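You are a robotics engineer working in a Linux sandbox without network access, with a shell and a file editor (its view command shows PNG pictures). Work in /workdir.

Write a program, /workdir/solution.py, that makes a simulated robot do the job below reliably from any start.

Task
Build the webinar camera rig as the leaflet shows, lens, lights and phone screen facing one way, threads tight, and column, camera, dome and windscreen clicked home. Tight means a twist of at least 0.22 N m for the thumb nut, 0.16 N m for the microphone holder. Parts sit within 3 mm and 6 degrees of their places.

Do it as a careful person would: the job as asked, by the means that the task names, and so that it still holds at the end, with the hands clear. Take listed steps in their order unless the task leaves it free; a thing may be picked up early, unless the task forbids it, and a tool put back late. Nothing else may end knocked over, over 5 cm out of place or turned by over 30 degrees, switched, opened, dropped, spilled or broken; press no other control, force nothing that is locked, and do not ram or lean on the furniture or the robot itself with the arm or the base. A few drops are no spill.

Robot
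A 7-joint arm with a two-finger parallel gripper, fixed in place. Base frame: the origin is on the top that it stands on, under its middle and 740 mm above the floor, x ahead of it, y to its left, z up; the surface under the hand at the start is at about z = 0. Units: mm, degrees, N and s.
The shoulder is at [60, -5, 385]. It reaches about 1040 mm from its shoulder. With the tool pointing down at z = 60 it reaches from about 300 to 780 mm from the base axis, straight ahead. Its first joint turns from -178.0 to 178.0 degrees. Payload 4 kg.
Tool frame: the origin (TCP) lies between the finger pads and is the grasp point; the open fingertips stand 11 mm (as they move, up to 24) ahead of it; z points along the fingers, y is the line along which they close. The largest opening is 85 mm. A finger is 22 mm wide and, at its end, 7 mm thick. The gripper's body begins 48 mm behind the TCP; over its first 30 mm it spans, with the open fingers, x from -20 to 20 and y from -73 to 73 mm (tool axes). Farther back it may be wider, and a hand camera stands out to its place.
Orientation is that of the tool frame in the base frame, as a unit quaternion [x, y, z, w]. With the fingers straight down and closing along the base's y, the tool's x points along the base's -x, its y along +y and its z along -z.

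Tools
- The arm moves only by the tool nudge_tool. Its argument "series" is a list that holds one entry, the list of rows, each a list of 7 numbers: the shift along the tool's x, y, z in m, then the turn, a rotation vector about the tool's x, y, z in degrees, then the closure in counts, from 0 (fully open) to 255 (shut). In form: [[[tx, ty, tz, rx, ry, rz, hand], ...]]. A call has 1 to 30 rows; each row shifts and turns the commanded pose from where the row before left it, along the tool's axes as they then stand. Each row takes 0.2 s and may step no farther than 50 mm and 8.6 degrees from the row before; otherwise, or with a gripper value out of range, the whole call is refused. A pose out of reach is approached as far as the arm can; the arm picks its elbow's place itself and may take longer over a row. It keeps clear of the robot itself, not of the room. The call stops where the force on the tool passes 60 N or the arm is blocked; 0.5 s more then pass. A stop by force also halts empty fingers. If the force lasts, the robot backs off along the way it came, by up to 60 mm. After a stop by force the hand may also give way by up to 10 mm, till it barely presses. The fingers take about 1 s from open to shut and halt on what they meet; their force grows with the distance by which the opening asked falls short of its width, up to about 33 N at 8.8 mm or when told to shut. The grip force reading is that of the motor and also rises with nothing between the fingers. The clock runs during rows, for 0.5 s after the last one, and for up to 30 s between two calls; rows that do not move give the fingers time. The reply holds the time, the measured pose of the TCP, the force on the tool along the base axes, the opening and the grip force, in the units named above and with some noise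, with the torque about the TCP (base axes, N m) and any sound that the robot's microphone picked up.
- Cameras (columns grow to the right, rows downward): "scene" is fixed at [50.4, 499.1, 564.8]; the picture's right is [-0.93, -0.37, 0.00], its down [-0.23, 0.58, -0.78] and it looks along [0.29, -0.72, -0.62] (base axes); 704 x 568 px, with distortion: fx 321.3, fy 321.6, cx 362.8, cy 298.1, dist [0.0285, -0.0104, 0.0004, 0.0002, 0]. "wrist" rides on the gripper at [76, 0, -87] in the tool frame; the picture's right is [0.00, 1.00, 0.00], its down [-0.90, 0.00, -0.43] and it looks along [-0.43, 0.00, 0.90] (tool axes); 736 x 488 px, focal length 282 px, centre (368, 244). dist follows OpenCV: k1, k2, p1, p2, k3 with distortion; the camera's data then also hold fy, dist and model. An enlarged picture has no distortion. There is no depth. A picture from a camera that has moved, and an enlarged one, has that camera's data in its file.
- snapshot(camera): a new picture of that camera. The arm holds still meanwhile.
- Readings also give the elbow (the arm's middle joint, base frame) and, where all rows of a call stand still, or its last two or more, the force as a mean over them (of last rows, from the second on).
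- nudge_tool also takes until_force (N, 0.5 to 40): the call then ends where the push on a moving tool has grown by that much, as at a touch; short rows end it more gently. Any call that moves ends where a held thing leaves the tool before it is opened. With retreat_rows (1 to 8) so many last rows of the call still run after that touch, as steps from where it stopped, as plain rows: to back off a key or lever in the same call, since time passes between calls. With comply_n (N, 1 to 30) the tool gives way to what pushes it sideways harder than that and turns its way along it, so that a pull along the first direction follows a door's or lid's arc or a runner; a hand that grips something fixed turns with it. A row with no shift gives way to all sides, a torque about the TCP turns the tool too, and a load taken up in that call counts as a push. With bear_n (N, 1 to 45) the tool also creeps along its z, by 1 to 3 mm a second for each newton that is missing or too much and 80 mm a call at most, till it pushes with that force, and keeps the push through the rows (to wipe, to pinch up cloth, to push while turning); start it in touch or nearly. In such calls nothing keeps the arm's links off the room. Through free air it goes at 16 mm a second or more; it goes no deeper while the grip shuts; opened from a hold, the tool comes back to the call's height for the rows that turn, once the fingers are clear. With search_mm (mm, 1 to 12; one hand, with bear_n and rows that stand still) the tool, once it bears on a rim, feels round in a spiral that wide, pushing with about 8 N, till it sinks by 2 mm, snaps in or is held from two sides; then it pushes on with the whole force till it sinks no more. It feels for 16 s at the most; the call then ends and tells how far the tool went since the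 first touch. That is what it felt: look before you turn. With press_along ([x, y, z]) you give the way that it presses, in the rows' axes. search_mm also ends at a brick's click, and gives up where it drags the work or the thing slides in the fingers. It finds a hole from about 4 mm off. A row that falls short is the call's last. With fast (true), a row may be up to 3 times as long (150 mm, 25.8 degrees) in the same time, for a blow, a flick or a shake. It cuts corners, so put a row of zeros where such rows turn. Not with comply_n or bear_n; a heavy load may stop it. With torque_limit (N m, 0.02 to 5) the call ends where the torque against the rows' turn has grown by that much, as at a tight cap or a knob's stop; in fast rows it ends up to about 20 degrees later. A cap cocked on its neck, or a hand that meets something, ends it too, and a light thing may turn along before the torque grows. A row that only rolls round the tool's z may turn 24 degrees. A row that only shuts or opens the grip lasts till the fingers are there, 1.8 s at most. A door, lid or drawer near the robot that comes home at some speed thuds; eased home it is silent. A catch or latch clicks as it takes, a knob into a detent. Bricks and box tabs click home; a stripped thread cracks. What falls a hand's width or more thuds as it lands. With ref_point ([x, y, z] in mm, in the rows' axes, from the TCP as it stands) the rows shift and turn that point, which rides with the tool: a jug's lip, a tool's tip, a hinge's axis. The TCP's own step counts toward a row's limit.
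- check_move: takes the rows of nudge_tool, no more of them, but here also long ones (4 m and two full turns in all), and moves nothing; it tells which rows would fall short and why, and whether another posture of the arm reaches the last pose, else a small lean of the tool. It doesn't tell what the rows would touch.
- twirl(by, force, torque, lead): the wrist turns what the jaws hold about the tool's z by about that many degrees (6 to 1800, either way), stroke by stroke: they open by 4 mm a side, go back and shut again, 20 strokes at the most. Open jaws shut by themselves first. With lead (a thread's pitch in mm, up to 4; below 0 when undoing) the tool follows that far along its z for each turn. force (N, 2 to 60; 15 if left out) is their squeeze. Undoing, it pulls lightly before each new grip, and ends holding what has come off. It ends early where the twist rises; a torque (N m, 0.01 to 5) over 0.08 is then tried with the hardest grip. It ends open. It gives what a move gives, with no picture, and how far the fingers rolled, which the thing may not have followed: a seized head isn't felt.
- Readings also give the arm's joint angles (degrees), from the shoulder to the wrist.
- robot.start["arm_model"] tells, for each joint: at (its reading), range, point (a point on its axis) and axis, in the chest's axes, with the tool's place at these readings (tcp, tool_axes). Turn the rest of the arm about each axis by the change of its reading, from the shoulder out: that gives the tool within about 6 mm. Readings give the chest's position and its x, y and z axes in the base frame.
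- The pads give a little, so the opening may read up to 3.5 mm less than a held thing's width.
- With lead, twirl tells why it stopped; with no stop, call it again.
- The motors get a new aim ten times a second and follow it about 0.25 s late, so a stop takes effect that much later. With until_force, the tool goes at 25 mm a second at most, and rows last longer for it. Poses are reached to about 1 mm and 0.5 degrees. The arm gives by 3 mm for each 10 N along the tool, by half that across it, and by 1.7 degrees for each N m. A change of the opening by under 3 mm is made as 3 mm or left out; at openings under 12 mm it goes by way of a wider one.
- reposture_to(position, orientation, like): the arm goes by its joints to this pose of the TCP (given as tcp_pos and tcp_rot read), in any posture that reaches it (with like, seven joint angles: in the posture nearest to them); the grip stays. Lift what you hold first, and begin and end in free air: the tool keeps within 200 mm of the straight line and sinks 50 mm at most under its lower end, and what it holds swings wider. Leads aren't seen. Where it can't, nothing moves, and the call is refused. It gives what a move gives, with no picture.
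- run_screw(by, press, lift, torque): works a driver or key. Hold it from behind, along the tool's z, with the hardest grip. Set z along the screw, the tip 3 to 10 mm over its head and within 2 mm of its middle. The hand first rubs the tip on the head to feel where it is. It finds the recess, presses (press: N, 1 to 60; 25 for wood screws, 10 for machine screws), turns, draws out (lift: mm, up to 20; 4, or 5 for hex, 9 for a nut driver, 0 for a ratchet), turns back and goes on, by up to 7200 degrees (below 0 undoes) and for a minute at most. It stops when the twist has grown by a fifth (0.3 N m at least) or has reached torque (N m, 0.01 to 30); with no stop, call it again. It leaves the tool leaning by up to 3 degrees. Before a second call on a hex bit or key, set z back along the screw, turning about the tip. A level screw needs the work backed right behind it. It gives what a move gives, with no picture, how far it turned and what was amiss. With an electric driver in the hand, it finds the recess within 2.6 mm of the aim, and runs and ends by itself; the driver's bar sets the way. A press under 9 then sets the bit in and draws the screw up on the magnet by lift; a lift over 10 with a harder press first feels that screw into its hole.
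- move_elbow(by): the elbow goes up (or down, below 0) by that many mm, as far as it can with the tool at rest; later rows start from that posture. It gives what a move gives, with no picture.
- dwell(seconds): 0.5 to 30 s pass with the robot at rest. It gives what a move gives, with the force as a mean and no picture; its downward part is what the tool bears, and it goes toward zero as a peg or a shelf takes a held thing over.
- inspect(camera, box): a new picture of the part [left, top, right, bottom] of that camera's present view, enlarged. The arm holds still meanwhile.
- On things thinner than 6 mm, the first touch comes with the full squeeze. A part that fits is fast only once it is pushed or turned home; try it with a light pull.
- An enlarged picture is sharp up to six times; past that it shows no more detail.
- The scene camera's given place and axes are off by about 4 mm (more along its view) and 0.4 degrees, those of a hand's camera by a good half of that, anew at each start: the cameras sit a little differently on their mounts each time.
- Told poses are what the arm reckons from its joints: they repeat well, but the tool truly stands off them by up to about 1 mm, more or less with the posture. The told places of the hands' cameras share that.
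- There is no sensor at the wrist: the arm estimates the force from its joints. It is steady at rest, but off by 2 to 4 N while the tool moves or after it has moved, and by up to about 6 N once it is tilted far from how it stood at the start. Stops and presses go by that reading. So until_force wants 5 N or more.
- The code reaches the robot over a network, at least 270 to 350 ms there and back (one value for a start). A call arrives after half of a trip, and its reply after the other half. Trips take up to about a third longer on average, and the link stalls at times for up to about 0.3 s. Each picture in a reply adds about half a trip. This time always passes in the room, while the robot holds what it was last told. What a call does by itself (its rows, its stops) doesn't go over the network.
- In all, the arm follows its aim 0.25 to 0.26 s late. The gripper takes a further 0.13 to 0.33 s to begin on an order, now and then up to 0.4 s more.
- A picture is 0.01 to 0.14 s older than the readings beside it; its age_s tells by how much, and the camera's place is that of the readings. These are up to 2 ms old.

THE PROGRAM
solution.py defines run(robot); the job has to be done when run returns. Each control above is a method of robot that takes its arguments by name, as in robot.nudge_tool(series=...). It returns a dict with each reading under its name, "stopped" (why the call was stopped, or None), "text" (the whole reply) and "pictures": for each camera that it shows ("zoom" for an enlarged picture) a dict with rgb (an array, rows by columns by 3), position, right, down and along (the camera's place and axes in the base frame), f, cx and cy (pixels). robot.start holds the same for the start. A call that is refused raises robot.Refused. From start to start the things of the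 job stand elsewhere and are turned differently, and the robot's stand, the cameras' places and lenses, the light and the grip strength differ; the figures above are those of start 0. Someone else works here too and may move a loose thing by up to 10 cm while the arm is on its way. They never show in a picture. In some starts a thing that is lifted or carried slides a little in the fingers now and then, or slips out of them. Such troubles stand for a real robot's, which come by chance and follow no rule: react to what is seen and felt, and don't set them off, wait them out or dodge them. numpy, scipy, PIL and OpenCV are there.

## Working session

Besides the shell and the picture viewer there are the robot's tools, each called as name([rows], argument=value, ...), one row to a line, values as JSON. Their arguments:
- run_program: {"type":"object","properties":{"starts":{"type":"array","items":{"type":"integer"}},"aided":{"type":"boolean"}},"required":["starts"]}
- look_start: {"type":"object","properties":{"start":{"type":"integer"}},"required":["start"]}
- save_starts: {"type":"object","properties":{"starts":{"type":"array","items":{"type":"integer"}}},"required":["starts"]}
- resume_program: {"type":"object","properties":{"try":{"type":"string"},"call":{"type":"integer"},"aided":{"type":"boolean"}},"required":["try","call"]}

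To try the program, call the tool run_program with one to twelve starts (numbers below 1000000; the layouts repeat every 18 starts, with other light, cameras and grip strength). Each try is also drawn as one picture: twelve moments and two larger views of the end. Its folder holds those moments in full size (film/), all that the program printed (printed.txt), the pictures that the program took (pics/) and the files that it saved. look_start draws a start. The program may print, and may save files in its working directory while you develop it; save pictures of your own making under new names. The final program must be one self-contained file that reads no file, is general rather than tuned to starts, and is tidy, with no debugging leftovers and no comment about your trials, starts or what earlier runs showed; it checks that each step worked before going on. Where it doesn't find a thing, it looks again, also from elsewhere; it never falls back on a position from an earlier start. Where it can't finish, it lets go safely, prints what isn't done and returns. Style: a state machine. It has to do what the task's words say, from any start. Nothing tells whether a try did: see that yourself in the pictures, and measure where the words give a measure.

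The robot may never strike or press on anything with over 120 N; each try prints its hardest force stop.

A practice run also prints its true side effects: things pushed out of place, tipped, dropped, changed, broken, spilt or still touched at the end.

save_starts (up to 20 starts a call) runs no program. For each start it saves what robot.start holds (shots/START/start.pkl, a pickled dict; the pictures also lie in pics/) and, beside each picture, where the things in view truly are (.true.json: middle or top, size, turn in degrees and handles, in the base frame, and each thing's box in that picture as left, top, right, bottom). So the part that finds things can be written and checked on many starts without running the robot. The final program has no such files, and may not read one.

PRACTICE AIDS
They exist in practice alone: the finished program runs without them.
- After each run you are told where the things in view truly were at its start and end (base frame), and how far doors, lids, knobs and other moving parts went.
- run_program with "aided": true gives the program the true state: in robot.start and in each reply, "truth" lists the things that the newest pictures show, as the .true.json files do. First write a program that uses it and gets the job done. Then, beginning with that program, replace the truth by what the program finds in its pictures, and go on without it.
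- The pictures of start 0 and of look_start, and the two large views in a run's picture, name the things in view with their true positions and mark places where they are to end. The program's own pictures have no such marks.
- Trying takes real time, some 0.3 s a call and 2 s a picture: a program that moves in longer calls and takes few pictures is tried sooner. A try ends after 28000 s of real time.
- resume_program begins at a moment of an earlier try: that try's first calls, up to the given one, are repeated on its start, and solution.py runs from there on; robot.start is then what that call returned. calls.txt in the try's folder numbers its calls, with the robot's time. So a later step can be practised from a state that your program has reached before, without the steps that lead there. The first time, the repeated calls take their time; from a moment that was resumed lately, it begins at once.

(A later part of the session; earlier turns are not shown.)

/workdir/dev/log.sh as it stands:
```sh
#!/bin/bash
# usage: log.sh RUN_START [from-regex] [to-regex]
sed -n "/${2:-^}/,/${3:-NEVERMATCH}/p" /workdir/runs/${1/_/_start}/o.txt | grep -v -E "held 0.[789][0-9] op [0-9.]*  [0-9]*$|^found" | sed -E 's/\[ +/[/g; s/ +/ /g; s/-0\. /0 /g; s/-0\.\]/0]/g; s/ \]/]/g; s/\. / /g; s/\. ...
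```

```bash
cd /workdir; cat src/l_*.py src/m_*.py
```

```text
# ------------------------------------------------------------------ grasps

class Pinch:
    """Two opposite faces of a part on which the pads can close: a box that they span, and the axis between them."""

    def __init__(self, axis, x, y, z, cost=0.0):
        box = Box(x, y, z)
        self.axis, self.cost = np.eye(3)[axis], cost
        self.width, self.centre = (box.high - box.low)[axis], (box.high + box.low) / 2
        spans = [[0] if k == axis else spread(-s / 2, s / 2, np.clip(s / 16, 1, 2.5)) for k, s in enumerate(box.high - box.low)]
        self.patch, self.size = np.array(list(itertools.product(*spans))), box.high - box.low
        self.first = X if axis == 2 else -Z

    def askew(self):
        """The same faces met at a slant, which is good enough to bring a part nearer."""
        for about, degrees in itertools.product((self.first, np.cross(self.first, self.axis)), (-30, -15, 15, 30)):
            other, rot = copy.copy(self), turn(about, degrees)[:3, :3]
            other.axis, other.first, other.cost = rot @ self.axis, rot @ self.first, self.cost + abs(degrees) / 8
            other.width = np.abs(other.axis) @ np.minimum(self.size, self.width * 1.2)
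            if other.width < FULL_OPENING - 8:
                yield other


# For each kind: its weight in grams, the turns about z that leave it the same, and its pinches.
HANDLING = {
    "holder": (30, 15, [Pinch(1, 2, 33.4, (0, 40)), Pinch(2, 22, 22, (0, 40), 2)]),
    "column": (140, 90, [Pinch(1, 20, 20, (40, 120))]),
    "crossbar": (130, 360, [Pinch(0, 40, (-75, -15), (0, 10)), Pinch(1, (20, 75), 30, (0, 10)), Pinch(1, (-75, -20), 30, (0, 10))]),
    "washer": (5, 15, [Pinch(1, 2, 28, (0, 5)), Pinch(2, 19, 19, (0, 5), 2)]),
    "nut": (15, 15, [Pinch(1, 2, 33.4, (4, 18)), Pinch(2, 13, 13, (0, 18), 2)]),
    "camera": (80, 360, [Pinch(0, 58, 30, (11, 45)), Pinch(1, 18, (-32, 17), (19, 37), 2),
                         Pinch(2, (8, 27), 30, (9, 47), 2), Pinch(2, (-27, -8), 30, (9, 47), 2)]),
    "dome": (5, 15, [Pinch(1, 2, 17.8, (0, 18)), Pinch(2, 7, 7, (0, 23), 1.5)]),
    "light": (80, 360, [Pinch(0, 74, 24, (17, 73)), Pinch(1, 36, (-2, 12), (25, 73)), Pinch(2, (7, 37), 24, (17, 73), 1),
                        Pinch(2, (-37, -7), 24, (17, 73), 1), Pinch(0, 10, 10, (0, 17), 3)]),
    "diffuser": (20, 180, [Pinch(1, 40, 4.2, (0, 66)), Pinch(0, 61.8, 4.2, (0, 66), 6)]),
    "cradle": (50, 180, [Pinch(1, 60, 24, (0, 34)), Pinch(0, 78, 24, (0, 34), 1), Pinch(2, 60, 24, (0, 34), 1)]),
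    "microphone": (70, 15, [Pinch(1, 2, 22, (0, 61)), Pinch(1, 2, 19, (61, 85), 0.5)]),
    "phone": (100, 360, [Pinch(1, 40, 9, (50, 134)), Pinch(0, 66, 9, (40, 134), 2)]),
    "windscreen": (5, 15, [Pinch(1, 2, 36, (0, 28)), Pinch(2, 8, 8, (0, 41), 4)]),
}
SLACKS = ((7.0, 0.0), (3.0, 1.5))  # room between a pad and the part before closing, and what that costs
STAND_OFF, LIFT, HOVER, RELEASE = 55.0, 30.0, 7.0, 3.5


class Reach:
    """All grasps of a pinch from one direction; they differ in where the pads lie on the faces."""

    def __init__(self, kind, pinch, along, closing):
        shape, self.width = SHAPES[kind], pinch.width
        self.frame = pose(np.column_stack([np.cross(closing, along), closing, along]), pinch.centre)
        patch, tip = (pinch.patch @ self.frame[:3, :3])[:, ::2], fingertip(pinch.width)
        heart, axis = apply(inverse(self.frame), [shape.skin.mean(0), (0, 0, pinch.centre[2])])[:, ::2]
        low, high = patch.min(0) + (-6, 2 - tip), patch.max(0) + (6, 22 - tip)
        step = np.clip(np.sqrt(np.prod(high - low) / 170), 1.5, 5)
        spots = np.array(list(itertools.product(*(step * np.arange(a // step, b // step + 1) for a, b in zip(low, high)))))
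        on_pad = patch - spots[:, None]
        touch = (np.abs(on_pad[..., 0]) < 10) & (on_pad[..., 1] < tip - 1) & (on_pad[..., 1] > tip - 35)
        count = np.maximum(touch.sum(1), 1)
        centre = np.einsum("np,npk->nk", touch, on_pad) / count[:, None]
        extent = np.sqrt(np.sum(touch * np.sum((on_pad - centre[:, None]) ** 2, -1), 1) / count) + 0.01
        across = self.frame[2, [2, 0]] * (1, -1)
        lever = HANDLING[kind][0] * np.linalg.norm(spots + centre - heart, axis=1) + 150 * np.abs((spots + centre - axis) @ across)
        cost = pinch.cost + (8 + lever / 200) / extent + np.square(centre[:, 0] / 7)
        cost += np.square(np.maximum(7 + centre[:, 1] - tip, 0) / 4) + np.square(np.maximum(tip - centre[:, 1] - 15, 0) / 5)
        cost += 9 * np.square(np.maximum(1 - np.max(touch * (tip - on_pad[..., 1]), 1) / 9, 0))
        self.spots = spots
        gaps = self.gaps(apply(inverse(self.frame), shape.cloud), hand_boxes(self.width + 1, self.width + 14, sweep=40), 3)
        keep = (gaps > 0.2) & (cost < 20)
        self.spots, self.cost = spots[keep], cost[keep]

    @property
    def offsets(self):
        return np.insert(self.spots, 1, 0, axis=1)

    def gaps(self, points, boxes, enough):
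        """For each grasp, how far the hand stays from points that are given in this frame."""
        low, high = self.offsets.min(0), self.offsets.max(0)
        gaps = np.full(len(self.spots), float(enough))
        for middle, half in zip(*boxes):
            near = points[np.all(np.abs(points - middle - (low + high) / 2) < half + (high - low) / 2 + enough, 1)] - middle
            near = near[::len(near) // 700 + 1]
            if len(near):
                flat = np.maximum(*(np.abs(near[:, 2 * k] - self.spots[:, k, None]) - half[2 * k] for k in (0, 1)))
                gaps = np.minimum(gaps, np.maximum(flat, np.abs(near[:, 1]) - half[1]).min(1))
        return gaps


@functools.cache
def reaches(kind, askew):
    pinches = [other for pinch in HANDLING[kind][2] for other in (pinch.askew() if askew else [pinch])]
    found = [Reach(kind, pinch, turn(pinch.axis, degrees)[:3, :3] @ pinch.first, sign * pinch.axis)
             for pinch, degrees, sign in itertools.product(pinches, range(0, 360, 15), (1, -1))]
    return [reach for reach in found if len(reach.spots)]


def spins(kind):
    return turn(Z, np.arange(0, 360, HANDLING[kind][1]))


def nearest_spin(kind, T, like):
    """The pose, turned in a way that leaves the part the same, that is most like another."""
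    poses = T @ spins(kind)
    return poses[turn_between(poses, like).argmin()]


def misfit(shape, seat, T):
    """How far a pose is beside a seat and over it, and how far it is turned."""
    offset = (inverse(seat) @ T)[:3, 3]
    return np.linalg.norm(offset[:2]), offset[2], angle(seat[:3, 2], T[:3, 2]) if shape.round else turn_between(seat, T)


def squeezed(held, grasp):
    """The pose in the hand after the pads have turned and pushed the part square to them."""
    centre = apply(held, grasp[:3, 3])
    held = turned_about(held, centre, swing(held[:3, :3] @ grasp[:3, 1], Y))
    return moved(held, -centre[1] * Y)


def fit_held(shape, T, evidence, askew):
    """The pose of a held part, which may have slid or swung between the pads."""
    view, axes = evidence.view, evidence.view.tool[:3, :3]
    pads, closing = apply(view.tool, 10 * Z), axes[:, 1]
    down = unit(closing * closing[2] - Z + 0.05 * axes[:, 2])
    pivot, prior = apply(inverse(T), pads), leeway([0.6, 0.4, 0.6], [1.5, 2, 1.5], axes)
    starts = [T] + [moved(T, mm * down) for mm in (3, 6, 10, -3)]
    starts += [turned_about(T, pads, np.radians(degrees) * closing) for degrees in (6, -6, 14, -14)]
    fit, merit = best_fit(shape, starts, [view], prior, pivot=pivot)
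    if merit > SEEN and np.linalg.norm(apply(fit, pivot) - pads) > 1.3:
        sliding = leeway([0.5, 0.4, 6], [1.5, 6, 1.5], np.column_stack([np.cross(closing, down), closing, down]))
        fit = refine(shape, fit, [view], (1.5, 1, 0.7), sliding, T, pivot=pivot)
    if merit < SEEN + 0.1 or askew:
        freedom = np.diag([1.0] * 6 if askew else [1, 0.1, 1, 0.1, 1, 0.1]) @ np.kron(np.eye(2), axes.T)
        starts = np.array([turned_about(T, pads, np.radians(degrees) * closing) for degrees in range(-75, 76, 15)])
        starts = evolve(shape, starts, lambda tried, blur: scores(shape, tried, [evidence], blur), COARSE_TO_FINE, freedom)[0]
        fit = best_fit(shape, [fit, *starts], [view], prior, pivot=pivot, lead=0.12)[0]
    if shape.round:
        fit = pose(turned_about(T, T[:3, 3], swing(T[:3, 2], fit[:3, 2]))[:3, :3], fit[:3, 3])
    return fit


class Site:
    """What it costs to have the hand on a part at some pose, and a rise above it, for each of its grasps."""

    def __init__(self, kind, T, rise, room, arm, slacks=SLACKS, askew=False):
        self.kind, self.T, self.rise, self.room, self.kin = kind, T, rise, room, arm.kin
        self.reaches, self.slacks, self.known = reaches(kind, askew), slacks, {}
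        self.points = room.near(T[None, :3, 3], 480)
        self.poses = T @ spins(kind)
        frames = np.array([r.frame @ pose(None, r.offsets[r.cost.argmin()]) for r in self.reaches])
        tools = self.poses @ frames[:, None]
        tilt = angle(tools[..., :3, 2], -Z)
        self.rough = np.full(tilt.shape, np.inf)
        fits = tilt < 96
        fits[fits] = self.room.hand_gaps(moved(tools[fits], 18 * Z), hand_boxes(0, 0)) > 0
        if fits.any():
            self.rough[fits] = self.kin.postures(moved(tools[fits], -6 * tools[fits][:, :3, 2]))[1].min(1)
        self.leaning = np.square(tilt / 55)
        self.rough += self.leaning
        self.least = self.rough.min(1)

    def costs(self, index):
        """For each grasp of a reach: the cost, and the spin and slack that have it."""
        if index not in self.known:
            count = len(self.reaches[index].spots)
            best, choice = np.full(count, np.inf), np.zeros((count, 2))
            for spin in np.argsort(self.rough[index]):
                if self.rough[index, spin] >= best.min() + 0.3:
                    break
                cost, slack = self.spin_costs(index, spin)
                choice[cost < best] = np.column_stack([np.full(count, spin), slack])[cost < best]
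                best = np.minimum(best, cost)
            self.known[index] = best, choice
        return self.known[index]

    def bounds(self):
        """For each reach, the least that a grasp here can cost; exact for the better ones."""
        bounds, best = self.least + [reach.cost.min() for reach in self.reaches], np.inf
        for index in np.argsort(bounds):
            if bounds[index] >= best + 6:
                break
            bounds[index] = np.min(self.reaches[index].cost + self.costs(index)[0])
            best = min(best, bounds[index])
        return bounds

    def spin_costs(self, index, spin):
        reach = self.reaches[index]
        frame = self.poses[spin] @ reach.frame
        tools = frame @ pose(None, reach.offsets)
        points, up = apply(inverse(frame), self.points), frame[2, :3]
        ahead = np.abs(points - self.rise / 2 * up - reach.offsets.mean(0) - (22, 0, -180)) - self.rise / 2 * np.abs(up)
        points = points[np.all(ahead < (92, 90, 215) + np.ptp(reach.offsets, axis=0) / 1.5, 1)]
        options = []
        for slack, extra in self.slacks:
            boxes = hand_boxes(reach.width, min(reach.width + 2 * slack, FULL_OPENING), sweep=STAND_OFF, padding=4)
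            ground = self.room.hand_gaps(tools, boxes)
            gaps = reach.gaps(points, boxes, 8) if ground.max() > 1 else ground
            for share in (0.5, 1) if gaps.max() > 1 and up[2] > -0.99 else ():
                gaps = np.minimum(gaps, reach.gaps(points - share * self.rise * up, boxes, 8))
            cost = extra + 4 * np.square(1 - gaps / 8) + 2 * np.square(np.maximum(1 - ground / 4, 0))
            options.append(np.where(np.minimum(gaps, ground) > 1, cost, np.inf))
            if gaps.min() > 5 or ground.max() <= 1:
                break
        cost, slack = np.min(options, 0), np.array(self.slacks)[np.argmin(options, 0), 0]
        fits = np.flatnonzero(np.isfinite(cost))
        if len(fits):
            postures, strains = self.kin.postures(np.concatenate([tools[fits], moved(tools[fits], self.rise * Z)]))
            strains = strains.reshape(2, len(fits), -1).max(0)
            cost[fits] += strains.min(1) + self.leaning[index, spin]
            if self.room.arm_gap(self.kin.forward(postures[strains.min(1).argmin(), strains.min(0).argmin()])[1]) < 10:
                cost += 5
        return cost, slack


class Move:
    """One way to take a part at one site and bring it to another."""

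    def __init__(self, cost, index, spot, start, end):
        reach = start.reaches[index]
        self.cost, self.index, self.width, self.final, self.askew = cost, index, reach.width, False, False
        self.grasp = reach.frame @ pose(None, reach.offsets[spot])
        (first, self.slack), (last, self.end_slack) = start.costs(index)[1][spot], end.costs(index)[1][spot]
        self.start_spin, self.end_spin = spins(start.kind)[[int(first), int(last)]]
        self.start, self.end, self.rise = start.poses[int(first)], end.poses[int(last)], end.rise


def best_move(start, end, limit=36.0, shunned=None):
    """The cheapest move between two sites, or None; `shunned` adds costs to some reaches."""
    own = [r.cost + (shunned or {}).get(k, 0) for k, r in enumerate(start.reaches)]
    bounds, best = start.least + end.least + [cost.min() for cost in own], None
    for index in np.argsort(bounds):
        if bounds[index] >= limit:
            break
        cost = own[index] + start.costs(index)[0]
        if cost.min() + end.least[index] < limit:
            cost = cost + end.costs(index)[0]
            if cost.min() < limit:
                limit, best = cost.min(), Move(cost.min(), index, cost.argmin(), start, end)
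    return best


# For each kind, its directions that may point up when it is put down to be taken afresh.
RESTS = {"holder": [Z, X], "column": tilts(86.3), "crossbar": [Z], "washer": [Z], "nut": [Z, X], "camera": [Z, -Y, X, -X],
         "dome": [Z, X], "light": [Y, -Y, X, -X], "diffuser": [Y], "cradle": [Z, Y], "microphone": [Z, X],
         "phone": [Y, -Y], "windscreen": [Z, X]}


def rest_poses(shape, turns, relief, board):
    """For each of the turns, poses on level places that have room round them and lie within easy reach."""
    rough = (relief.high - relief.low > 1.5) | (relief.high > 26)
    flat, loose, low = (cv2.distanceTransform(np.uint8(mask), cv2.DIST_L2, 5) * relief.CELL
                        for mask in (~rough, relief.high < 26, relief.high < 60))
    spots = apply(board, list(itertools.product(range(-456, 441, 8), range(-136, 185, 8), [0])))
    spots[:, 2] = relief.under(spots[None], relief.low)[0]
    handy = np.square((np.linalg.norm(spots[:, :2], axis=1) - 540) / 130) + 1.5 * (np.abs(spots[:, 2] - BOARD_TOP) > 2)
    handy += 4 * np.square(np.maximum(1 - relief.under(spots[None], low)[0] / 170, 0))
    for T in moved(turns, -apply(turns, shape.middle[None])[:, 0] * (1, 1, 0) - apply(turns, shape.edge).min(1) * Z):
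        points = spots[:, None] + apply(T, shape.edge[::len(shape.edge) // 40 + 1])
        level, room = relief.under(points, flat), relief.under(points, loose)
        cost = handy + np.square(np.maximum(1 - level.min(1) / 25, 0)) + 8 * np.mean(np.square(np.maximum(1 - room / 50, 0)), 1)
        cost += 100 * ((level.min(1) < 5) | (np.abs(relief.under(points, relief.low) - spots[:, 2:]).max(1) > 1.5))
        for _ in range(2):
            if cost.min() < 100:
                yield moved(T, spots[cost.argmin()])
                cost += 100 * (np.linalg.norm(spots - spots[cost.argmin()], axis=1) < 110)


def best_relay(start, end, rests, limit, shunned):
    """The first move of the cheapest way with a rest; failing that, a move to the rest that is most upright."""
    def hindrance(rest):
        return 25 + angle(rest.T[:3, 2], Z) / 15

    best = None
    bounds = [(np.min(start.bounds + rest.least), min(np.min(end.bounds + rest.least), hindrance(rest))) for rest in rests]
    for k in np.argsort(np.sum(bounds, 1))[:25] if rests else ():
        first = sum(bounds[k]) < limit and best_move(start, rests[k], limit - bounds[k][1], shunned)
        if first:
            second = best_move(rests[k], end, hindrance(rests[k]))
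            first.total = first.cost + (second.cost if second else hindrance(rests[k]))
            if first.total < limit:
                limit, best = first.total, first
    return best


class Planner:
    """Chooses the next move for a part that is to end at a goal, by way of a rest if need be."""

    def __init__(self, arm, bench, coming):
        self.arm, self.bench, self.coming = arm, bench, coming

    def site(self, thing, room, askew=False):
        return Site(thing.kind, thing.pose, LIFT, room, self.arm, askew=askew)

    def seat(self, step, goal, room):
        lowest = 0 if step.click else max(step.rest, 1)
        return Site(step.kind, moved(goal, lowest * Z), step.depth + HOVER - lowest, room, self.arm, ((RELEASE, 0),))

    def rests(self, thing, turns, room, askew=False):
        relief = Relief(self.bench.board, self.bench.standing(thing) + self.coming)
        return [Site(thing.kind, T, 12, room, self.arm, askew=askew)
                for T in rest_poses(thing.shape, turns, relief, self.bench.board)]

    def onward(self, thing, step, goal, *ignored):
        room = self.bench.room(thing, *ignored)
        start, end = self.site(thing, room), self.seat(step, goal, room)
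        direct = best_move(start, end, shunned=thing.shunned)
        if direct:
            direct.final = True
        if direct and (direct.cost < end.bounds.min() + 7 or np.isinf(start.bounds.min())):
            return direct
        if np.isinf(end.bounds.min()):
            return None
        return self.aside(thing, start, end, direct.cost - 3 if direct else 70) or direct

    def aside(self, thing, start, end, limit=70):
        """A move to a rest from which the part can be taken better."""
        if np.isfinite(start.bounds.min()):
            rests = self.rests(thing, standings(RESTS[thing.kind], 30, thing.shape.round), start.room)
            return best_relay(start, end, rests, limit, thing.shunned)

    def haul(self, thing):
        """A move that brings a part, lying as it does, to where there is more room."""
        room, best = self.bench.room(thing), None
        start = self.site(thing, room, askew=True)
        for rest in self.rests(thing, turn(Z, np.arange(-60, 61, 30)) @ pose(thing.pose[:3, :3]), room, askew=True):
            best = best_move(start, rest, best.cost if best else 45) or best
        if best:
            best.askew = True
        return best


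# ------------------------------------------------------ the leaflet's steps

class Step:
    """A part goes on another at a place in that one's frame, the last `depth` mm of its way down in contact.

    When it is in, but not yet clicked, screwed or let go, it stands `rest` mm over its place.
    """

    def __init__(self, name, kind, on, place, depth, rest=0, click=False, twist=None):
        self.name, self.kind, self.on, self.place = name, kind, on, shift(*place)
        self.depth, self.rest, self.click, self.twist = depth, rest, click, twist


STEPS = [
    Step("microphone holder", "holder", "base", (-85, -40, 16), 11, 4, twist=0.16),
    Step("column", "column", "base", (0, 45, 8), 28, 2, click=True),
    Step("crossbar", "crossbar", "column", (0, 0, 124), 31),
    Step("washer", "washer", "column", (0, 0, 134), 21, 7),
    Step("thumb nut", "nut", "column", (0, 0, 139), 16, 6.5, twist=0.22),
    Step("camera", "camera", "crossbar", (0, -58, 1), 9, 2, click=True),
    Step("dome", "dome", "camera", (0, 0, 47), 8, 2, click=True),
    Step("left light", "light", "crossbar", (-115, 0, 1), 17),
    Step("right light", "light", "crossbar", (115, 0, 1), 17),
    Step("left diffuser", "diffuser", "left light", (0, -5, 23), 50),
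    Step("right diffuser", "diffuser", "right light", (0, -5, 23), 50),
    Step("cradle", "cradle", "base", (80, -40, 8), 8),
    Step("microphone", "microphone", "microphone holder", (0, 0, 16), 24),
    Step("phone", "phone", "cradle", (0, 0, 6), 28),
    Step("windscreen", "windscreen", "microphone", (0, 0, 62), 26, 2, click=True),
]
THREAD_PITCH = 1.25
CLICK_PUSH, PLAIN_PUSH = 32, 9
```

```bash
cd /workdir; cat src/n_*.py; cat dev/trace.py
```

```text
# ------------------------------------------------------------ state machine

class Builder:
    """Each state is a method that does one thing, checks it and returns the next state."""

    PATIENCE = {"setbacks": 10, "moves": 9, "searches": 3, "screwings": 4, "presses": 3}

    def __init__(self, robot):
        self.arm = Arm(robot)
        self.bench = Bench(self.arm)
        self.rig = {"base": self.bench.base}
        self.step = self.part = self.move = self.held = None
        self.tries = collections.Counter()

    def run(self, state):
        while state:
            try:
                state = state()
            except Trouble as trouble:
                print(f"{self.step.name if self.step else 'survey'}: {trouble}")
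                state = self.recover if state != self.finish else None

    def may_try(self, what):
        self.tries[self.step, what] += 1
        return self.tries[self.step, what] <= self.PATIENCE[what]

    # ---- what is where

    def goals(self):
        """Where every part is to end, going by the parts that are built in already."""
        goals = {name: thing.pose for name, thing in self.rig.items()}
        for step in STEPS:
            goals.setdefault(step.name, goals[step.on] @ step.place)
        return goals

    def seat(self):
        return self.rig[self.step.on].pose @ self.step.place

    def destination(self):
        """Where the held part is to go, turned as planned."""
        return self.seat() @ self.move.end_spin if self.move.final else self.move.end

    def in_hand(self):
        return self.arm.tool @ self.held

    def height(self):
        """How far the held part is over its destination."""
        return (self.in_hand() - self.destination())[2, 3]

    def carrying(self, held):
        self.held, self.arm.load = held, None if held is None else (self.part.shape, held)

    def check_grip(self):
        self.part.last_seen = apply(self.in_hand(), self.part.shape.middle)
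        if self.arm.opening < 0.5 * self.move.width - 1:
            self.carrying(None)
            raise Trouble("the part has slipped out")

    def see_held(self, view=None):
        """Finds out how the part sits in the fingers."""
        arm, shape = self.arm, self.part.shape
        self.check_grip()
        view = view or arm.photograph(apply(self.in_hand(), shape.box(10)))
        evidence = self.bench.evidence([view], self.part.last_seen)[0]
        self.carrying(inverse(view.tool) @ fit_held(shape, self.in_hand(), evidence, self.move.askew))

    # ---- states: choosing and fetching

    def survey(self):
        self.bench.survey()
        return self.choose

    def choose(self):
        self.step = next((step for step in STEPS if step.name not in self.rig), None)
        if self.step is None:
            return self.finish
        loose = [t for t in self.bench.parts if t.kind == self.step.kind and t not in self.rig.values()]
        self.part = min(loose, key=lambda t: np.inf if t.pose is None else np.linalg.norm(t.middle - self.seat()[:3, 3]))
        return self.find

    def find(self):
        part, bench = self.part, self.bench
        if part.pose is None:
            bench.look_for(part)
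        if part.pose is not None and not part.views and not part.racked:
            bench.examine(part)
        if part.pose is None:
            raise Trouble("the part isn't to be seen")
        return self.plan

    def plan(self):
        if not self.may_try("moves"):
            return self.finish
        goals = self.goals()
        planner = Planner(self.arm, self.bench, [(SHAPES[s.kind], goals[s.name]) for s in STEPS[:STEPS.index(self.step)]])
        self.move = planner.onward(self.part, self.step, self.seat()) or planner.haul(self.part)
        if self.move is None:
            self.part.doubt()
            raise Trouble("there is no way to take the part")
        return self.reach

    def reach(self):
        arm, part, move = self.arm, self.part, self.move
        grasp = move.start_spin @ move.grasp
        tool = part.pose @ grasp
        arm.grip(move.width + 2 * move.slack)
        if not arm.travel(tool @ shift(z=-STAND_OFF), self.bench.room(), [tool, moved(tool, LIFT * Z)]):
            part.shun(move)
            raise Trouble("no clear way to the part")
        if not self.bench.confirm(part, arm.photograph(part.frame(8))):
            part.doubt()
            raise Trouble("the part has moved")
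        tool = part.pose @ grasp
        arm.enter(tool)
        if np.linalg.norm(arm.tool[:3, 3] - tool[:3, 3]) > 2.5:
            part.shun(move)
            part.doubt()
            raise Trouble("the hand met something on its way in")
        return self.take

    def take(self):
        arm, part, move = self.arm, self.part, self.move
        arm.grip(0)
        part.doubt()
        if not (0.5 if move.askew else 0.7) * move.width - 2 < arm.opening < move.width + 4:
            part.shun(move)
            raise Trouble(f"the fingers closed to {arm.opening:.1f} mm")
        move.start = part.pose @ move.start_spin
        held = inverse(arm.tool) @ move.start
        self.carrying(held if move.askew else squeezed(held, move.grasp))
        part.pose, part.clicked, part.tight = None, False, False
        over_seat = np.linalg.norm((move.start - self.seat())[:2, 3]) < 10
        lifted = moved(arm.tool, max(LIFT, over_seat * (self.step.depth + HOVER)) * Z)
        arm.straight(lifted, mm=5, until_force=14)
        if lifted[2, 3] - arm.tool[2, 3] > 5:
            part.pose = self.in_hand()
            self.carrying(None)
            part.shun(move)
            raise Trouble("the part is stuck")
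        self.see_held()
        return self.carry

    def carry(self):
        arm, move = self.arm, self.move
        tool = self.destination() @ inverse(self.held)
        if not arm.travel(moved(tool, (self.step.depth + HOVER + 6 if move.final else move.rise + 6) * Z), self.bench.room(), [tool]):
            raise Trouble("no clear way with the part")
        return self.align if move.final else self.put_down

    def put_down(self):
        arm = self.arm
        self.see_held()
        tool = self.move.end @ inverse(self.held)
        arm.settle(moved(tool, self.move.rise * Z), 0.5, 1)
        arm.straight(moved(tool, -3 * Z), mm=2, until_force=5)
        self.check_grip()
        arm.ease_off()
        return self.let_go

    # ---- states: building in

    def align(self):
        arm, step = self.arm, self.step
        for _ in range(3):
            site = apply(self.seat(), CORNERS * (28, 28, 8) + Z * min(step.depth, 20))
            view = arm.photograph(np.vstack([site, apply(self.in_hand(), self.part.shape.box(4))]), tiles=2)
            self.see_held(view)
            self.bench.track(self.rig.values(), view, site.mean(0), (self.part.shape, self.in_hand()))
            target = moved(self.destination(), (step.depth + 3) * Z)
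            near = np.linalg.norm((target - self.in_hand())[:2, 3]) < 1 and turn_between(target, self.in_hand()) < 1.5
            arm.settle(target @ inverse(self.held))
            if near:
                break
        return self.insert

    def insert(self):
        arm, step = self.arm, self.step
        arm.sounds.clear()
        arm.straight(moved(self.destination() @ inverse(self.held), -3 * Z), mm=2.5, until_force=7)
        for options in ({}, {"search_mm": 3.5}):
            if self.height() > step.rest + 2.5:
                arm.bear(PLAIN_PUSH, **options)
        self.check_grip()
        if self.height() < min(step.rest + 4.5, step.depth - 1.5):
            if step.click and "snap" not in arm.sounds:
                arm.bear(CLICK_PUSH, rows=15)
            self.part.clicked = "snap" in arm.sounds
            arm.ease_off()
            return self.let_go
        arm.straight(moved(arm.tool, (step.depth + HOVER - self.height()) * Z), mm=5, until_force=15)
        if not self.may_try("searches"):
            raise Trouble("the part doesn't go in")
        return self.align

    def let_go(self):
        arm, part = self.arm, self.part
        part.pose = self.in_hand()
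        self.carrying(None)
        arm.grip(self.move.width + 2 * self.move.end_slack)
        arm.leave()
        return self.check if self.move.final else self.find

    def check(self):
        """Looks how the part sits, and at what is still to be done to it."""
        part, step = self.part, self.step
        seat = nearest_spin(part.kind, self.seat(), part.pose)
        if not self.bench.look_at_seat(part, seat, step.depth):
            raise Trouble("the part isn't on its seat")
        aside, height, lean = misfit(part.shape, seat, part.pose)
        if aside > 2.5 or lean > 5 or height > step.rest + 5:
            raise Trouble(f"the part sits {aside:.1f} mm aside, {height:.1f} mm high and {lean:.1f} degrees askew")
        if step.twist and (not part.tight or height > 2) and self.may_try("screwings"):
            return self.screw
        if step.click and (not part.clicked or height > 2.5) and self.may_try("presses"):
            return self.press
        if height > 2.5:
            raise Trouble(f"the part sits {height:.1f} mm high")
        self.bench.settle(part, seat)
        part.pose = part.pose @ inverse(seat) @ self.seat()
        self.rig[step.name] = part
        return self.choose

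    def from_above(self, point, opening):
        """Brings the fingers, pointing down, over a point."""
        arm, room = self.arm, self.bench.room()
        arm.grip(opening)
        for tool in downward_tools(arm, room, point):
            if arm.travel(tool @ shift(z=-STAND_OFF), room, [tool]):
                return tool
        raise Trouble("no clear way from above")

    def screw(self):
        arm, part, pinch = self.arm, self.part, HANDLING[self.part.kind][2][0]
        reach_down = min(pinch.size[2] - 1.5, 24)
        point = apply(part.pose, part.shape.middle * Z) * (1, 1, 0) + Z * (
            part.pose[2, 3] + part.shape.high[2] - reach_down + fingertip(pinch.width))
        tool = self.from_above(point, pinch.width + 10)
        arm.enter(tool)
        arm.settle(tool)
        for _ in range(4):
            stop = arm.twirl(1.4 * self.step.twist)
            if stop:
                break
        part.tight = "twist" in stop
        arm.grip(pinch.width + 10)
        arm.leave()
        return self.check

    def press(self):
        arm, part = self.arm, self.part
        tool = self.from_above(apply(part.pose, part.shape.high * Z) + fingertip(0) * Z, 0)
        arm.sounds.clear()
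        arm.enter(moved(tool, -3 * Z))
        arm.bear(CLICK_PUSH + 4 * self.tries[self.step, "presses"], rows=20)
        part.clicked = "snap" in arm.sounds or self.tries[self.step, "presses"] > 1
        arm.leave()
        return self.check

    # ---- states: when something goes wrong, and the end

    def recover(self):
        arm, move = self.arm, self.move
        if not self.may_try("setbacks"):
            return self.finish
        if self.step is None:
            return self.survey
        if self.held is None:
            if arm.entered:
                arm.grip(max(arm.opening, move.width) + 2 * move.slack)
                arm.leave()
            return self.find
        arm.glide([arm.tool] * 3)
        self.check_grip()
        if move.end is move.start:
            return self.finish
        self.part.shun(move)
        move.end, move.end_slack, move.final, move.rise = move.start, move.slack, False, LIFT - 6
        return self.carry

    def finish(self):
        missing = [step.name for step in STEPS if step.name not in self.rig]
        print("Not done: " + ", ".join(missing) if missing else "The rig is built.")
        if self.held is not None:
            self.arm.straight(moved(self.arm.tool, -self.arm.tool[2, 3] * Z), mm=5, until_force=5)
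            self.arm.grip(self.move.width + 2 * self.move.slack)
            self.arm.leave()


def run(robot):
    builder = Builder(robot)
    builder.run(builder.survey)


# ---- practice-only tracing
import pickle,time,os,json,resource
np.set_printoptions(precision=1,suppress=True,linewidth=200)
_log=open('o.txt','w');_n=[0,0]
def P(*x): _log.write(' '.join(f'{v:.2f}' if isinstance(v,(float,np.floating)) else str(v) for v in x)+'\n');_log.flush()
_print=print
def print(*x): P('!!',*x);_print(*x)
def _d(A,B):
    "B relative to A in world axes"
    return f"{(B-A)[:3,3]}{Rotation.from_matrix(B[:3,:3]@A[:3,:3].T).as_rotvec(degrees=True)}"
def _ov(name,view,items):
    k=2 if view.size.max()<500 else 1
    im=(255*(view.rgb/255.)**.7).astype(np.uint8).copy()
    for sh,T in items:
        idx=edges_in_view(sh,T,view,[i for i in items if i[1] is not T],most=3000)
        for u in view.project(apply(T,sh.edge[idx]))[0]: cv2.circle(im,(int(u[0]*16),int(u[1]*16)),16,(0,255,0),-1,cv2.LINE_AA,4)
    _n[1]+=1;cv2.imwrite(f'v{_n[1]:03d}_{name}.jpg',im[:,:,::-1],[1,88])
    c=view.told;pickle.dump((dict(rgb=cv2.imencode('.jpg',view.rgb,[1,97])[1],position=c[:3,3],right=c[:3,0],down=c[:3,1],along=c[:3,2],f=view.f,cx=view.centre[0]+.5,cy=view.centre[1]+.5),view.tool,view.opening,view.mount.error,[([k for k in SHAPES if SHAPES[k] is s][0],T) for s,T in items]),open(f'v{_n[1]:03d}.pkl','wb'))
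    return _n[1]
def _h(rep):
    s=_S[0]
    return f"h={s.height()+rep['tcp_pos'][2]-s.arm.tool[2,3]:.1f}" if s.held is not None else f"z={rep['tcp_pos'][2]}"
_S=[None]
class Spy:
    def __init__(s,r): s.r=r;s.start=r.start;s.Refused=r.Refused
    def __getattr__(s,name):
        def f(**k):
            if time.time()-_t0>_LIMIT: raise TimeoutError
            rep=getattr(s.r,name)(**k);_n[0]+=1
            if name not in('inspect','snapshot'):
                o={a:b for a,b in k.items() if a not in('series','position','orientation','like','press_along')}
                extra=[l for l in rep['text'].split('\n') if l.strip() and l.split(':')[0].strip(' 0123456789') not in _KEYS]
                if extra or rep['stopped'] or 'bear_n' in o or name=='twirl':
                    st=(rep['stopped'] or '').replace('the force on the tool changed by as much as was asked; the commanded pose now lies on the row\'s line, as far along as the tool got','TOUCH').replace('; the commanded pose is now the measured one','').replace('it sank and bears again, or is held from two sides','SANK').replace('stopped in ','')
                    P(f"   #{_n[0]} {name[:6]}{list(o.values()) if name!='twirl' else ''} t={rep['time_s']:.0f} {_h(rep)} F={rep['ft_force']}",st,' | '.join(extra).replace('the tool went since the first touch','went')[:250])
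            return rep
        return f
_KEYS={"joints allow a turn about the tool's z of",'stopped','stopped in row','time_s','tcp_pos','tcp_rot','ft_force','torque','opening','gripper_force','joint angles','elbow','chest position','chest axes','mean force'}
def _wrap(cls,name,after):
    old=getattr(cls,name)
    def f(s,*a,**k):
        pre=dict(s.__dict__);pre['poses']={id(x):x.pose for x in a if isinstance(x,Thing)};pre['support']=s.seat() if cls is Builder and s.step else None
        r=None
        try: r=old(s,*a,**k);return r
        finally:
            try: after(s,pre,r,*a)
            except Exception as e: P('trace error',name,repr(e))
    f.__name__=name;setattr(cls,name,f)
def _brd(b,t): return f"{apply(inverse(b.board),t.middle).round()} tilt {angle(t.pose[:3,2],Z):.0f}" if t.pose is not None else 'LOST'
_wrap(Bench,'identify',lambda b,p,r,seen:P('found',[(t.kind[:4],round(float(getattr(t,'merit',0)),2)) for t in b.parts]))
def _pk(v):
    c=v.told;return (dict(rgb=cv2.imencode('.jpg',v.rgb,[1,97])[1],position=c[:3,3],right=c[:3,0],down=c[:3,1],along=c[:3,2],f=v.f,cx=v.centre[0]+.5,cy=v.centre[1]+.5),v.tool)
_wrap(Bench,'take_stock',lambda b,p,r,seen,wide:pickle.dump(({z:[_pk(v) for v in vs] for z,vs in seen.items()},[_pk(v) for v in wide],p['board']),open('survey.pkl','wb')))
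def _ex(b,p,r,t):
    P('  examine',t.kind,t.merit,_brd(b,t),_d(p['poses'][id(t)],t.pose) if t.pose is not None else '',[_ov('exam_'+t.kind,v,[(t.shape,t.pose)]) for v in t.views])
_wrap(Bench,'examine',_ex)
_wrap(Bench,'confirm',lambda b,p,r,t,v:P('  confirm',r,t.merit,_d(p['poses'][id(t)],t.pose),_ov('conf_'+t.kind,v,[(t.shape,t.pose)])))
_wrap(Bench,'look_for',lambda b,p,r,t:P('  look_for',t.kind,getattr(t,'merit',0),_brd(b,t)))
def _pl(s,p,r):
    m=s.move
    if m: P('  plan','final' if m.final else 'haul' if m.askew else 'rest',m.cost,f"tilt {angle((m.start@m.grasp)[:3,2],-Z):.0f}>{angle((m.end@m.grasp)[:3,2],-Z):.0f} w {m.width:.1f} slack {m.slack} at {m.grasp[:3,3]}",'' if m.final else apply(inverse(s.bench.board),m.end[:3,3]),'cpu',round(time.process_time()))
_wrap(Builder,'plan',_pl)
_fit=fit_held;_last=[None,0]
def fit_held(shape,T,e,*a):
    r=_fit(shape,T,e,*a);_last[:]=e.view,agreement(shape,r,[e.view]);return r
def _sh(s,p,r,view=None):
    if s.held is not None:
        items=[(s.part.shape,_last[0].tool@s.held)]+([(t.shape,t.pose) for t in s.rig.values()] if view else [])
        c=s.part.shape.middle;A,B=p['held']@shift(*c),s.held@shift(*c)
        P('  held',_last[1],'op',s.arm.opening,_d(A,B) if np.linalg.norm((A-B)[:3,3])>.7 or turn_between(A,B)>1.2 else '',_ov('held_'+s.part.kind,_last[0],items))
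_wrap(Builder,'see_held',_sh)
_wrap(Builder,'align',lambda s,p,r:r and P('  aligned: seat moved',(s.seat()-p['support'])[:3,3],'off',_d(s.destination(),s.in_hand())))
_wrap(Builder,'insert',lambda s,p,r:r and P('  inserted',_d(s.destination(),s.in_hand()),s.arm.sounds or ''))
def _las(b,p,r,t,seat,depth):
    P('  seat',r,t.merit,_d(seat,t.pose),[_ov('seat_'+t.kind,v,[(t.shape,t.pose)]+b.blockers(t)) for v in (t.views if r else _pics[-3:])])
_wrap(Bench,'look_at_seat',_las)
_photo=Arm.photograph;_pics=[]
def _ph(s,*a,**k):
    _pics[:]=_pics[-3:]+[_photo(s,*a,**k)];return _pics[-1]
Arm.photograph=_ph
def _save(s,p,r):
    P('==',s.step.name if s.step else 'end','call',_n[0],'base',_d(s.bench.board@BASE_ON_BOARD,s.bench.base.pose),'t',s.arm.reply['time_s'],'cpu',round(time.process_time()),'real',round(time.time()-_t0),'MB',resource.getrusage(0).ru_maxrss//1024)
    b=s.bench;things=[b.base,b.leaflet]+b.parts
    pickle.dump((b.board,b.cast,s.arm.mount.error,[(t.pose,t.clicked,t.racked) for t in things],{k:things.index(t) for k,t in s.rig.items()},s.arm.closure),open(f'state{_n[0]}.pkl','wb'))
_wrap(Builder,'choose',_save)
_t0=time.time();_LIMIT=2400
def run(robot):
    s=Builder(Spy(robot));state=s.survey;_S[0]=s
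    if robot.start['time_s']>1:
        b=s.bench;things=[b.base,b.leaflet]+b.parts;path=open('/workdir/dev/resume.txt').read().strip()
        b.board,b.cast,e,L,rig,s.arm.closure=pickle.load(open(path,'rb'));s.arm.mount.set(e);_n[0]=int(path.split('state')[-1][:-4])
        for t,l in zip(things,L): t.pose,t.clicked,t.racked=l
        s.rig={k:things[i] for k,i in rig.items()};state=s.choose
        st0=pickle.load(open('/workdir/shots/0/start.pkl','rb'));robot.start.setdefault('pictures',{}).setdefault('wrist',st0['pictures']['wrist'])
    try: s.run(state)
    except Exception:
        import traceback;P(traceback.format_exc());_print('CRASH')
```

```bash
cd /workdir; dev/log.sh 015_14 "== dome" | head -90; echo ------; dev/log.sh 015_0 "== left light" | head -70
```

```text
== dome call 245 base [-0.7 -1.8 -1][-0.9 -0.1 -0.3] t 714.10 cpu 77 real 1004
 examine dome 1.05 [-405 -82 18] tilt 88 [0.1 -0.7 0.1][2.9 -0.9 0.2] [49 50]
 plan rest 8.23 tilt 21>0 w 23.0 slack 7.0 at [-3.7 -21.1 11.5] [-69.7 -146 17.1] cpu 141
 confirm True 1.01 [0.1 -0.2 0.4][-3.3 -0.6 -0.7] 51
 held 0.62 op 23.20 [-0.2 -0.3 -0.1][-1.7 -0.2 -1.4] 52
 held 0.66 op 23.20 [0 0.3 0][-1.3 0 -1.4] 53
 #261 [5] t=774 h=1.6 F=[0.5 -1.0 1.2] row 8: TOUCH 
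 examine dome 1.08 [-60 -138 17] tilt 90 [-3.9 2.1 -1.8][69 112 -1.3] [54 55]
 plan final 9.77 tilt 4>90 w 17.8 slack 7.0 at [18.9 0 16.6] cpu 152
 confirm True 1.25 [0.3 -0.4 0.1][1.1 1.7 -0.3] 56
 held 0.51 op 17.60 59
 aligned: seat moved [-0.3 1.5 0.7] off [0.3 0 11][0 -0.1 -0.2]
 #286 [7] t=823 h=3.2 F=[-0.5 -1.4 0.4] row 6: TOUCH 
 #287 [32] t=827 h=-3.8 F=[-3.6 -1.0 33.0] heard: snap
 inserted [1.6 -0.6 -3.1][0 -1.6 -0.3] {'snap'}
 seat True 0.80 [0 -0.8 1.9][-1 -0.2 -1.7] [60 61]
== left light call 295 base [-0.8 -0.2 -0.3][-0.9 -0.2 -0.3] t 837.00 cpu 153 real 1237
 examine light 0.78 [366 26 20] tilt 90 [0.4 0.5 0.2][0.7 0.5 0] [62 63]
 plan rest 2.46 tilt 15>15 w 74.0 slack 7.0 at [0 13.8 41.3] [-167.6 -77.7 20.2] cpu 160
 confirm True 0.93 [-0.2 -0.3 -0.4][-0.7 0 0] 64
 held 0.88 op 74.00 [-0.8 0.1 -0.5][-0.1 1 0.2] 65
 #314 [5] t=880 h=-0.2 F=[2.0 -0.2 1.6] row 8: TOUCH 
 examine light 0.94 [-123 -104 20] tilt 91 [-76.9 44.7 0.2][0.1 -1.4 179.9] [67 68]
 plan final 3.57 tilt 46>45 w 74.0 slack 7.0 at [0 10.6 41.5] cpu 163
 confirm True 0.93 [-0.2 0.3 -0.1][-0.5 -0.3 -0.1] 69
 held 0.57 op 74.00 [0.1 -0.1 0.5][1.1 1 0.8] 70
 held 0.60 op 74.00 [4.4 -0.2 5.1][-1.2 7 -0.7] 71
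 held 0.77 op 74.00 [-1.3 0.3 -0.3][0.2 -14.2 0] 72
 aligned: seat moved [0.6 -1.4 -1.5] off [0.1 0.5 20.9][0.2 0 0]
 #346 [7] t=933 h=0.1 F=[1.0 -1.3 2.1] row 10: TOUCH 
 inserted [-0.1 0 0.1][0.1 0 0] 
 seat True 0.50 [-0.2 -0.6 -0.2][0.4 0.3 0.6] [74 75]
== right light call 353 base [-0.5 -1.4 -1.5][-0.7 -0.1 -0.2] t 939.80 cpu 166 real 1434
 examine light 0.57 [383 207 29] tilt 122 [0 0 0][0 0 0] []
!! right light: no place to look from
 examine light 0.57 [383 207 29] tilt 122 [0 0 0][0 0 0] []
!! right light: no place to look from
 examine light 0.57 [383 207 29] tilt 122 [0 0 0][0 0 0] []
!! right light: no place to look from
 examine light 0.57 [383 207 29] tilt 122 [0 0 0][0 0 0] []
!! right light: no place to look from
 examine light 0.57 [383 207 29] tilt 122 [0 0 0][0 0 0] []
!! right light: no place to look from
 examine light 0.57 [383 207 29] tilt 122 [0 0 0][0 0 0] []
!! right light: no place to look from
 examine light 0.57 [383 207 29] tilt 122 [0 0 0][0 0 0] []
!! right light: no place to look from
 examine light 0.57 [383 207 29] tilt 122 [0 0 0][0 0 0] []
!! right light: no place to look from
 examine light 0.57 [383 207 29] tilt 122 [0 0 0][0 0 0] []
!! right light: no place to look from
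 examine light 0.57 [383 207 29] tilt 122 [0 0 0][0 0 0] []
!! right light: no place to look from
 examine light 0.57 [383 207 29] tilt 122 [0 0 0][0 0 0] []
!! right light: no place to look from
!! Not done: right light left diffuser right diffuser cradle microphone phone windscreen
------
== left light call 312 base [0.5 0.7 0][0.1 -0.2 0.4] t 874.80 cpu 147 real 1253
 examine light 1.47 [163 -36 28] tilt 76 [-2.9 4.8 6.5][1.6 11.2 -3.2] [64 65]
 plan final 3.88 tilt 46>30 w 74.0 slack 7.0 at [0 -11.8 55.5] cpu 151
 confirm True 1.17 [-0.1 0 0][-0.1 -0.3 -0.1] 66
 aligned: seat moved [-0.1 0.2 0] off [1.1 -0.2 20.1][0.2 -0.4 -0.2]
 #333 [7] t=921 h=0.1 F=[-0.2 -0.6 1.8] row 10: TOUCH 
 inserted [0.1 -0.2 0.2][0 0.2 -0.2] 
 seat True 0.85 [-0.1 -0.1 -0.5][-0.1 0.3 -0.2] [69 70]
== right light call 340 base [0.9 1.1 0][0.1 -0.2 0.1] t 927.90 cpu 153 real 1351
 examine light 1.07 [288 -52 21] tilt 91 [-70.2 56.3 1.2][0 -1.9 179.4] [71 72]
 plan rest 6.73 tilt 15>75 w 56.0 slack 7.0 at [17.2 23.7 45] [-153.8 -145.8 45.7] cpu 158
 confirm True 0.75 [0.1 -0.6 -0.5][-0.1 -1.1 0.7] 73
 #357 [5] t=968 h=0.4 F=[2.2 0.1 5.6] row 8: TOUCH 
 examine light 0.69 [-116 -109 46] tilt 90 [-89.6 -0.4 -0.8][1 -179.6 -0.1] [76 77]
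 plan rest 2.67 tilt 0>0 w 56.0 slack 7.0 at [-25.1 0 45] [107.3 -145.4 45.7] cpu 163
 confirm True 0.71 [0.1 -0.1 0.2][-0.3 0 -0.1] 78
 #378 [5] t=1009 h=0.9 F=[-2.3 0.4 -0.6] row 8: TOUCH 
 examine light 0.72 [56 -130 46] tilt 90 [43.9 -78.5 -0.8][-155.8 -89.6 3.3] [81 82]
 plan final 9.32 tilt 28>90 w 56.0 slack 7.0 at [45.9 -4.9 45] cpu 167
 confirm True 0.35 [1 0.5 0.2][0.7 -1.3 0.3] 83
 held 0.67 op 55.90 [-51.7 0 -8.7][-0.5 -67.9 -0.1] 84
!! right light: no clear way with the part
 held 0.72 op 55.90 [5 0.7 -33.7][1.3 -65.7 0.5] 85
 #397 [] t=1052 h=57.1 F=[-1.3 -0.9 -2.3] out of reach approached as far as the arm can: row 2 (row 2: joint 6 at its end (1 is at the shoulder); short by 2.0 mm and 3.0 
 #398 [] t=1053 h=53.1 F=[-0.5 0.3 -1.6] out of reach approached as far as the arm can: row 1 (row 1: joint 6 at its end (1 is at the shoulder); short by 3.0 mm and 6.0 d
 #399 [] t=1054 h=52.4 F=[-1.3 0.2 -1.6] out of reach approached as far as the arm can: row 1 (row 1: joint 6 at its end (1 is at the shoulder); short by 4.0 mm and 7.0 d
 #402 [] t=1063 z=128.3 F=[-1.4 0.1 -1.4] out of reach approached as far as the arm can: row 1 (row 1: joint 6 at its end (1 is at the shoulder); short by 10.0 mm and 0.0
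 examine light 0.35 [43 -156 106] tilt 93 [0 0 0][0 0 0] []
!! right light: no place to look from
 examine light 0.35 [43 -156 106] tilt 93 [0 0 0][0 0 0] []
!! right light: no place to look from
 examine light 0.35 [43 -156 106] tilt 93 [0 0 0][0 0 0] []
!! right light: no place to look from
 examine light 0.35 [43 -156 106] tilt 93 [0 0 0][0 0 0] []
!! right light: no place to look from
 examine light 0.35 [43 -156 106] tilt 93 [0 0 0][0 0 0] []
!! right light: no place to look from
 examine light 0.35 [43 -156 106] tilt 93 [0 0 0][0 0 0] []
!! right light: no place to look from
 examine light 0.35 [43 -156 106] tilt 93 [0 0 0][0 0 0] []
!! right light: no place to look from
 examine light 0.35 [43 -156 106] tilt 93 [0 0 0][0 0 0] []
!! right light: no place to look from
 examine light 0.35 [43 -156 106] tilt 93 [0 0 0][0 0 0] []
!! right light: no place to look from
 examine light 0.35 [43 -156 106] tilt 93 [0 0 0][0 0 0] []
!! right light: no place to look from
!! Not done: right light left diffuser right diffuser cradle microphone phone windscreen
```

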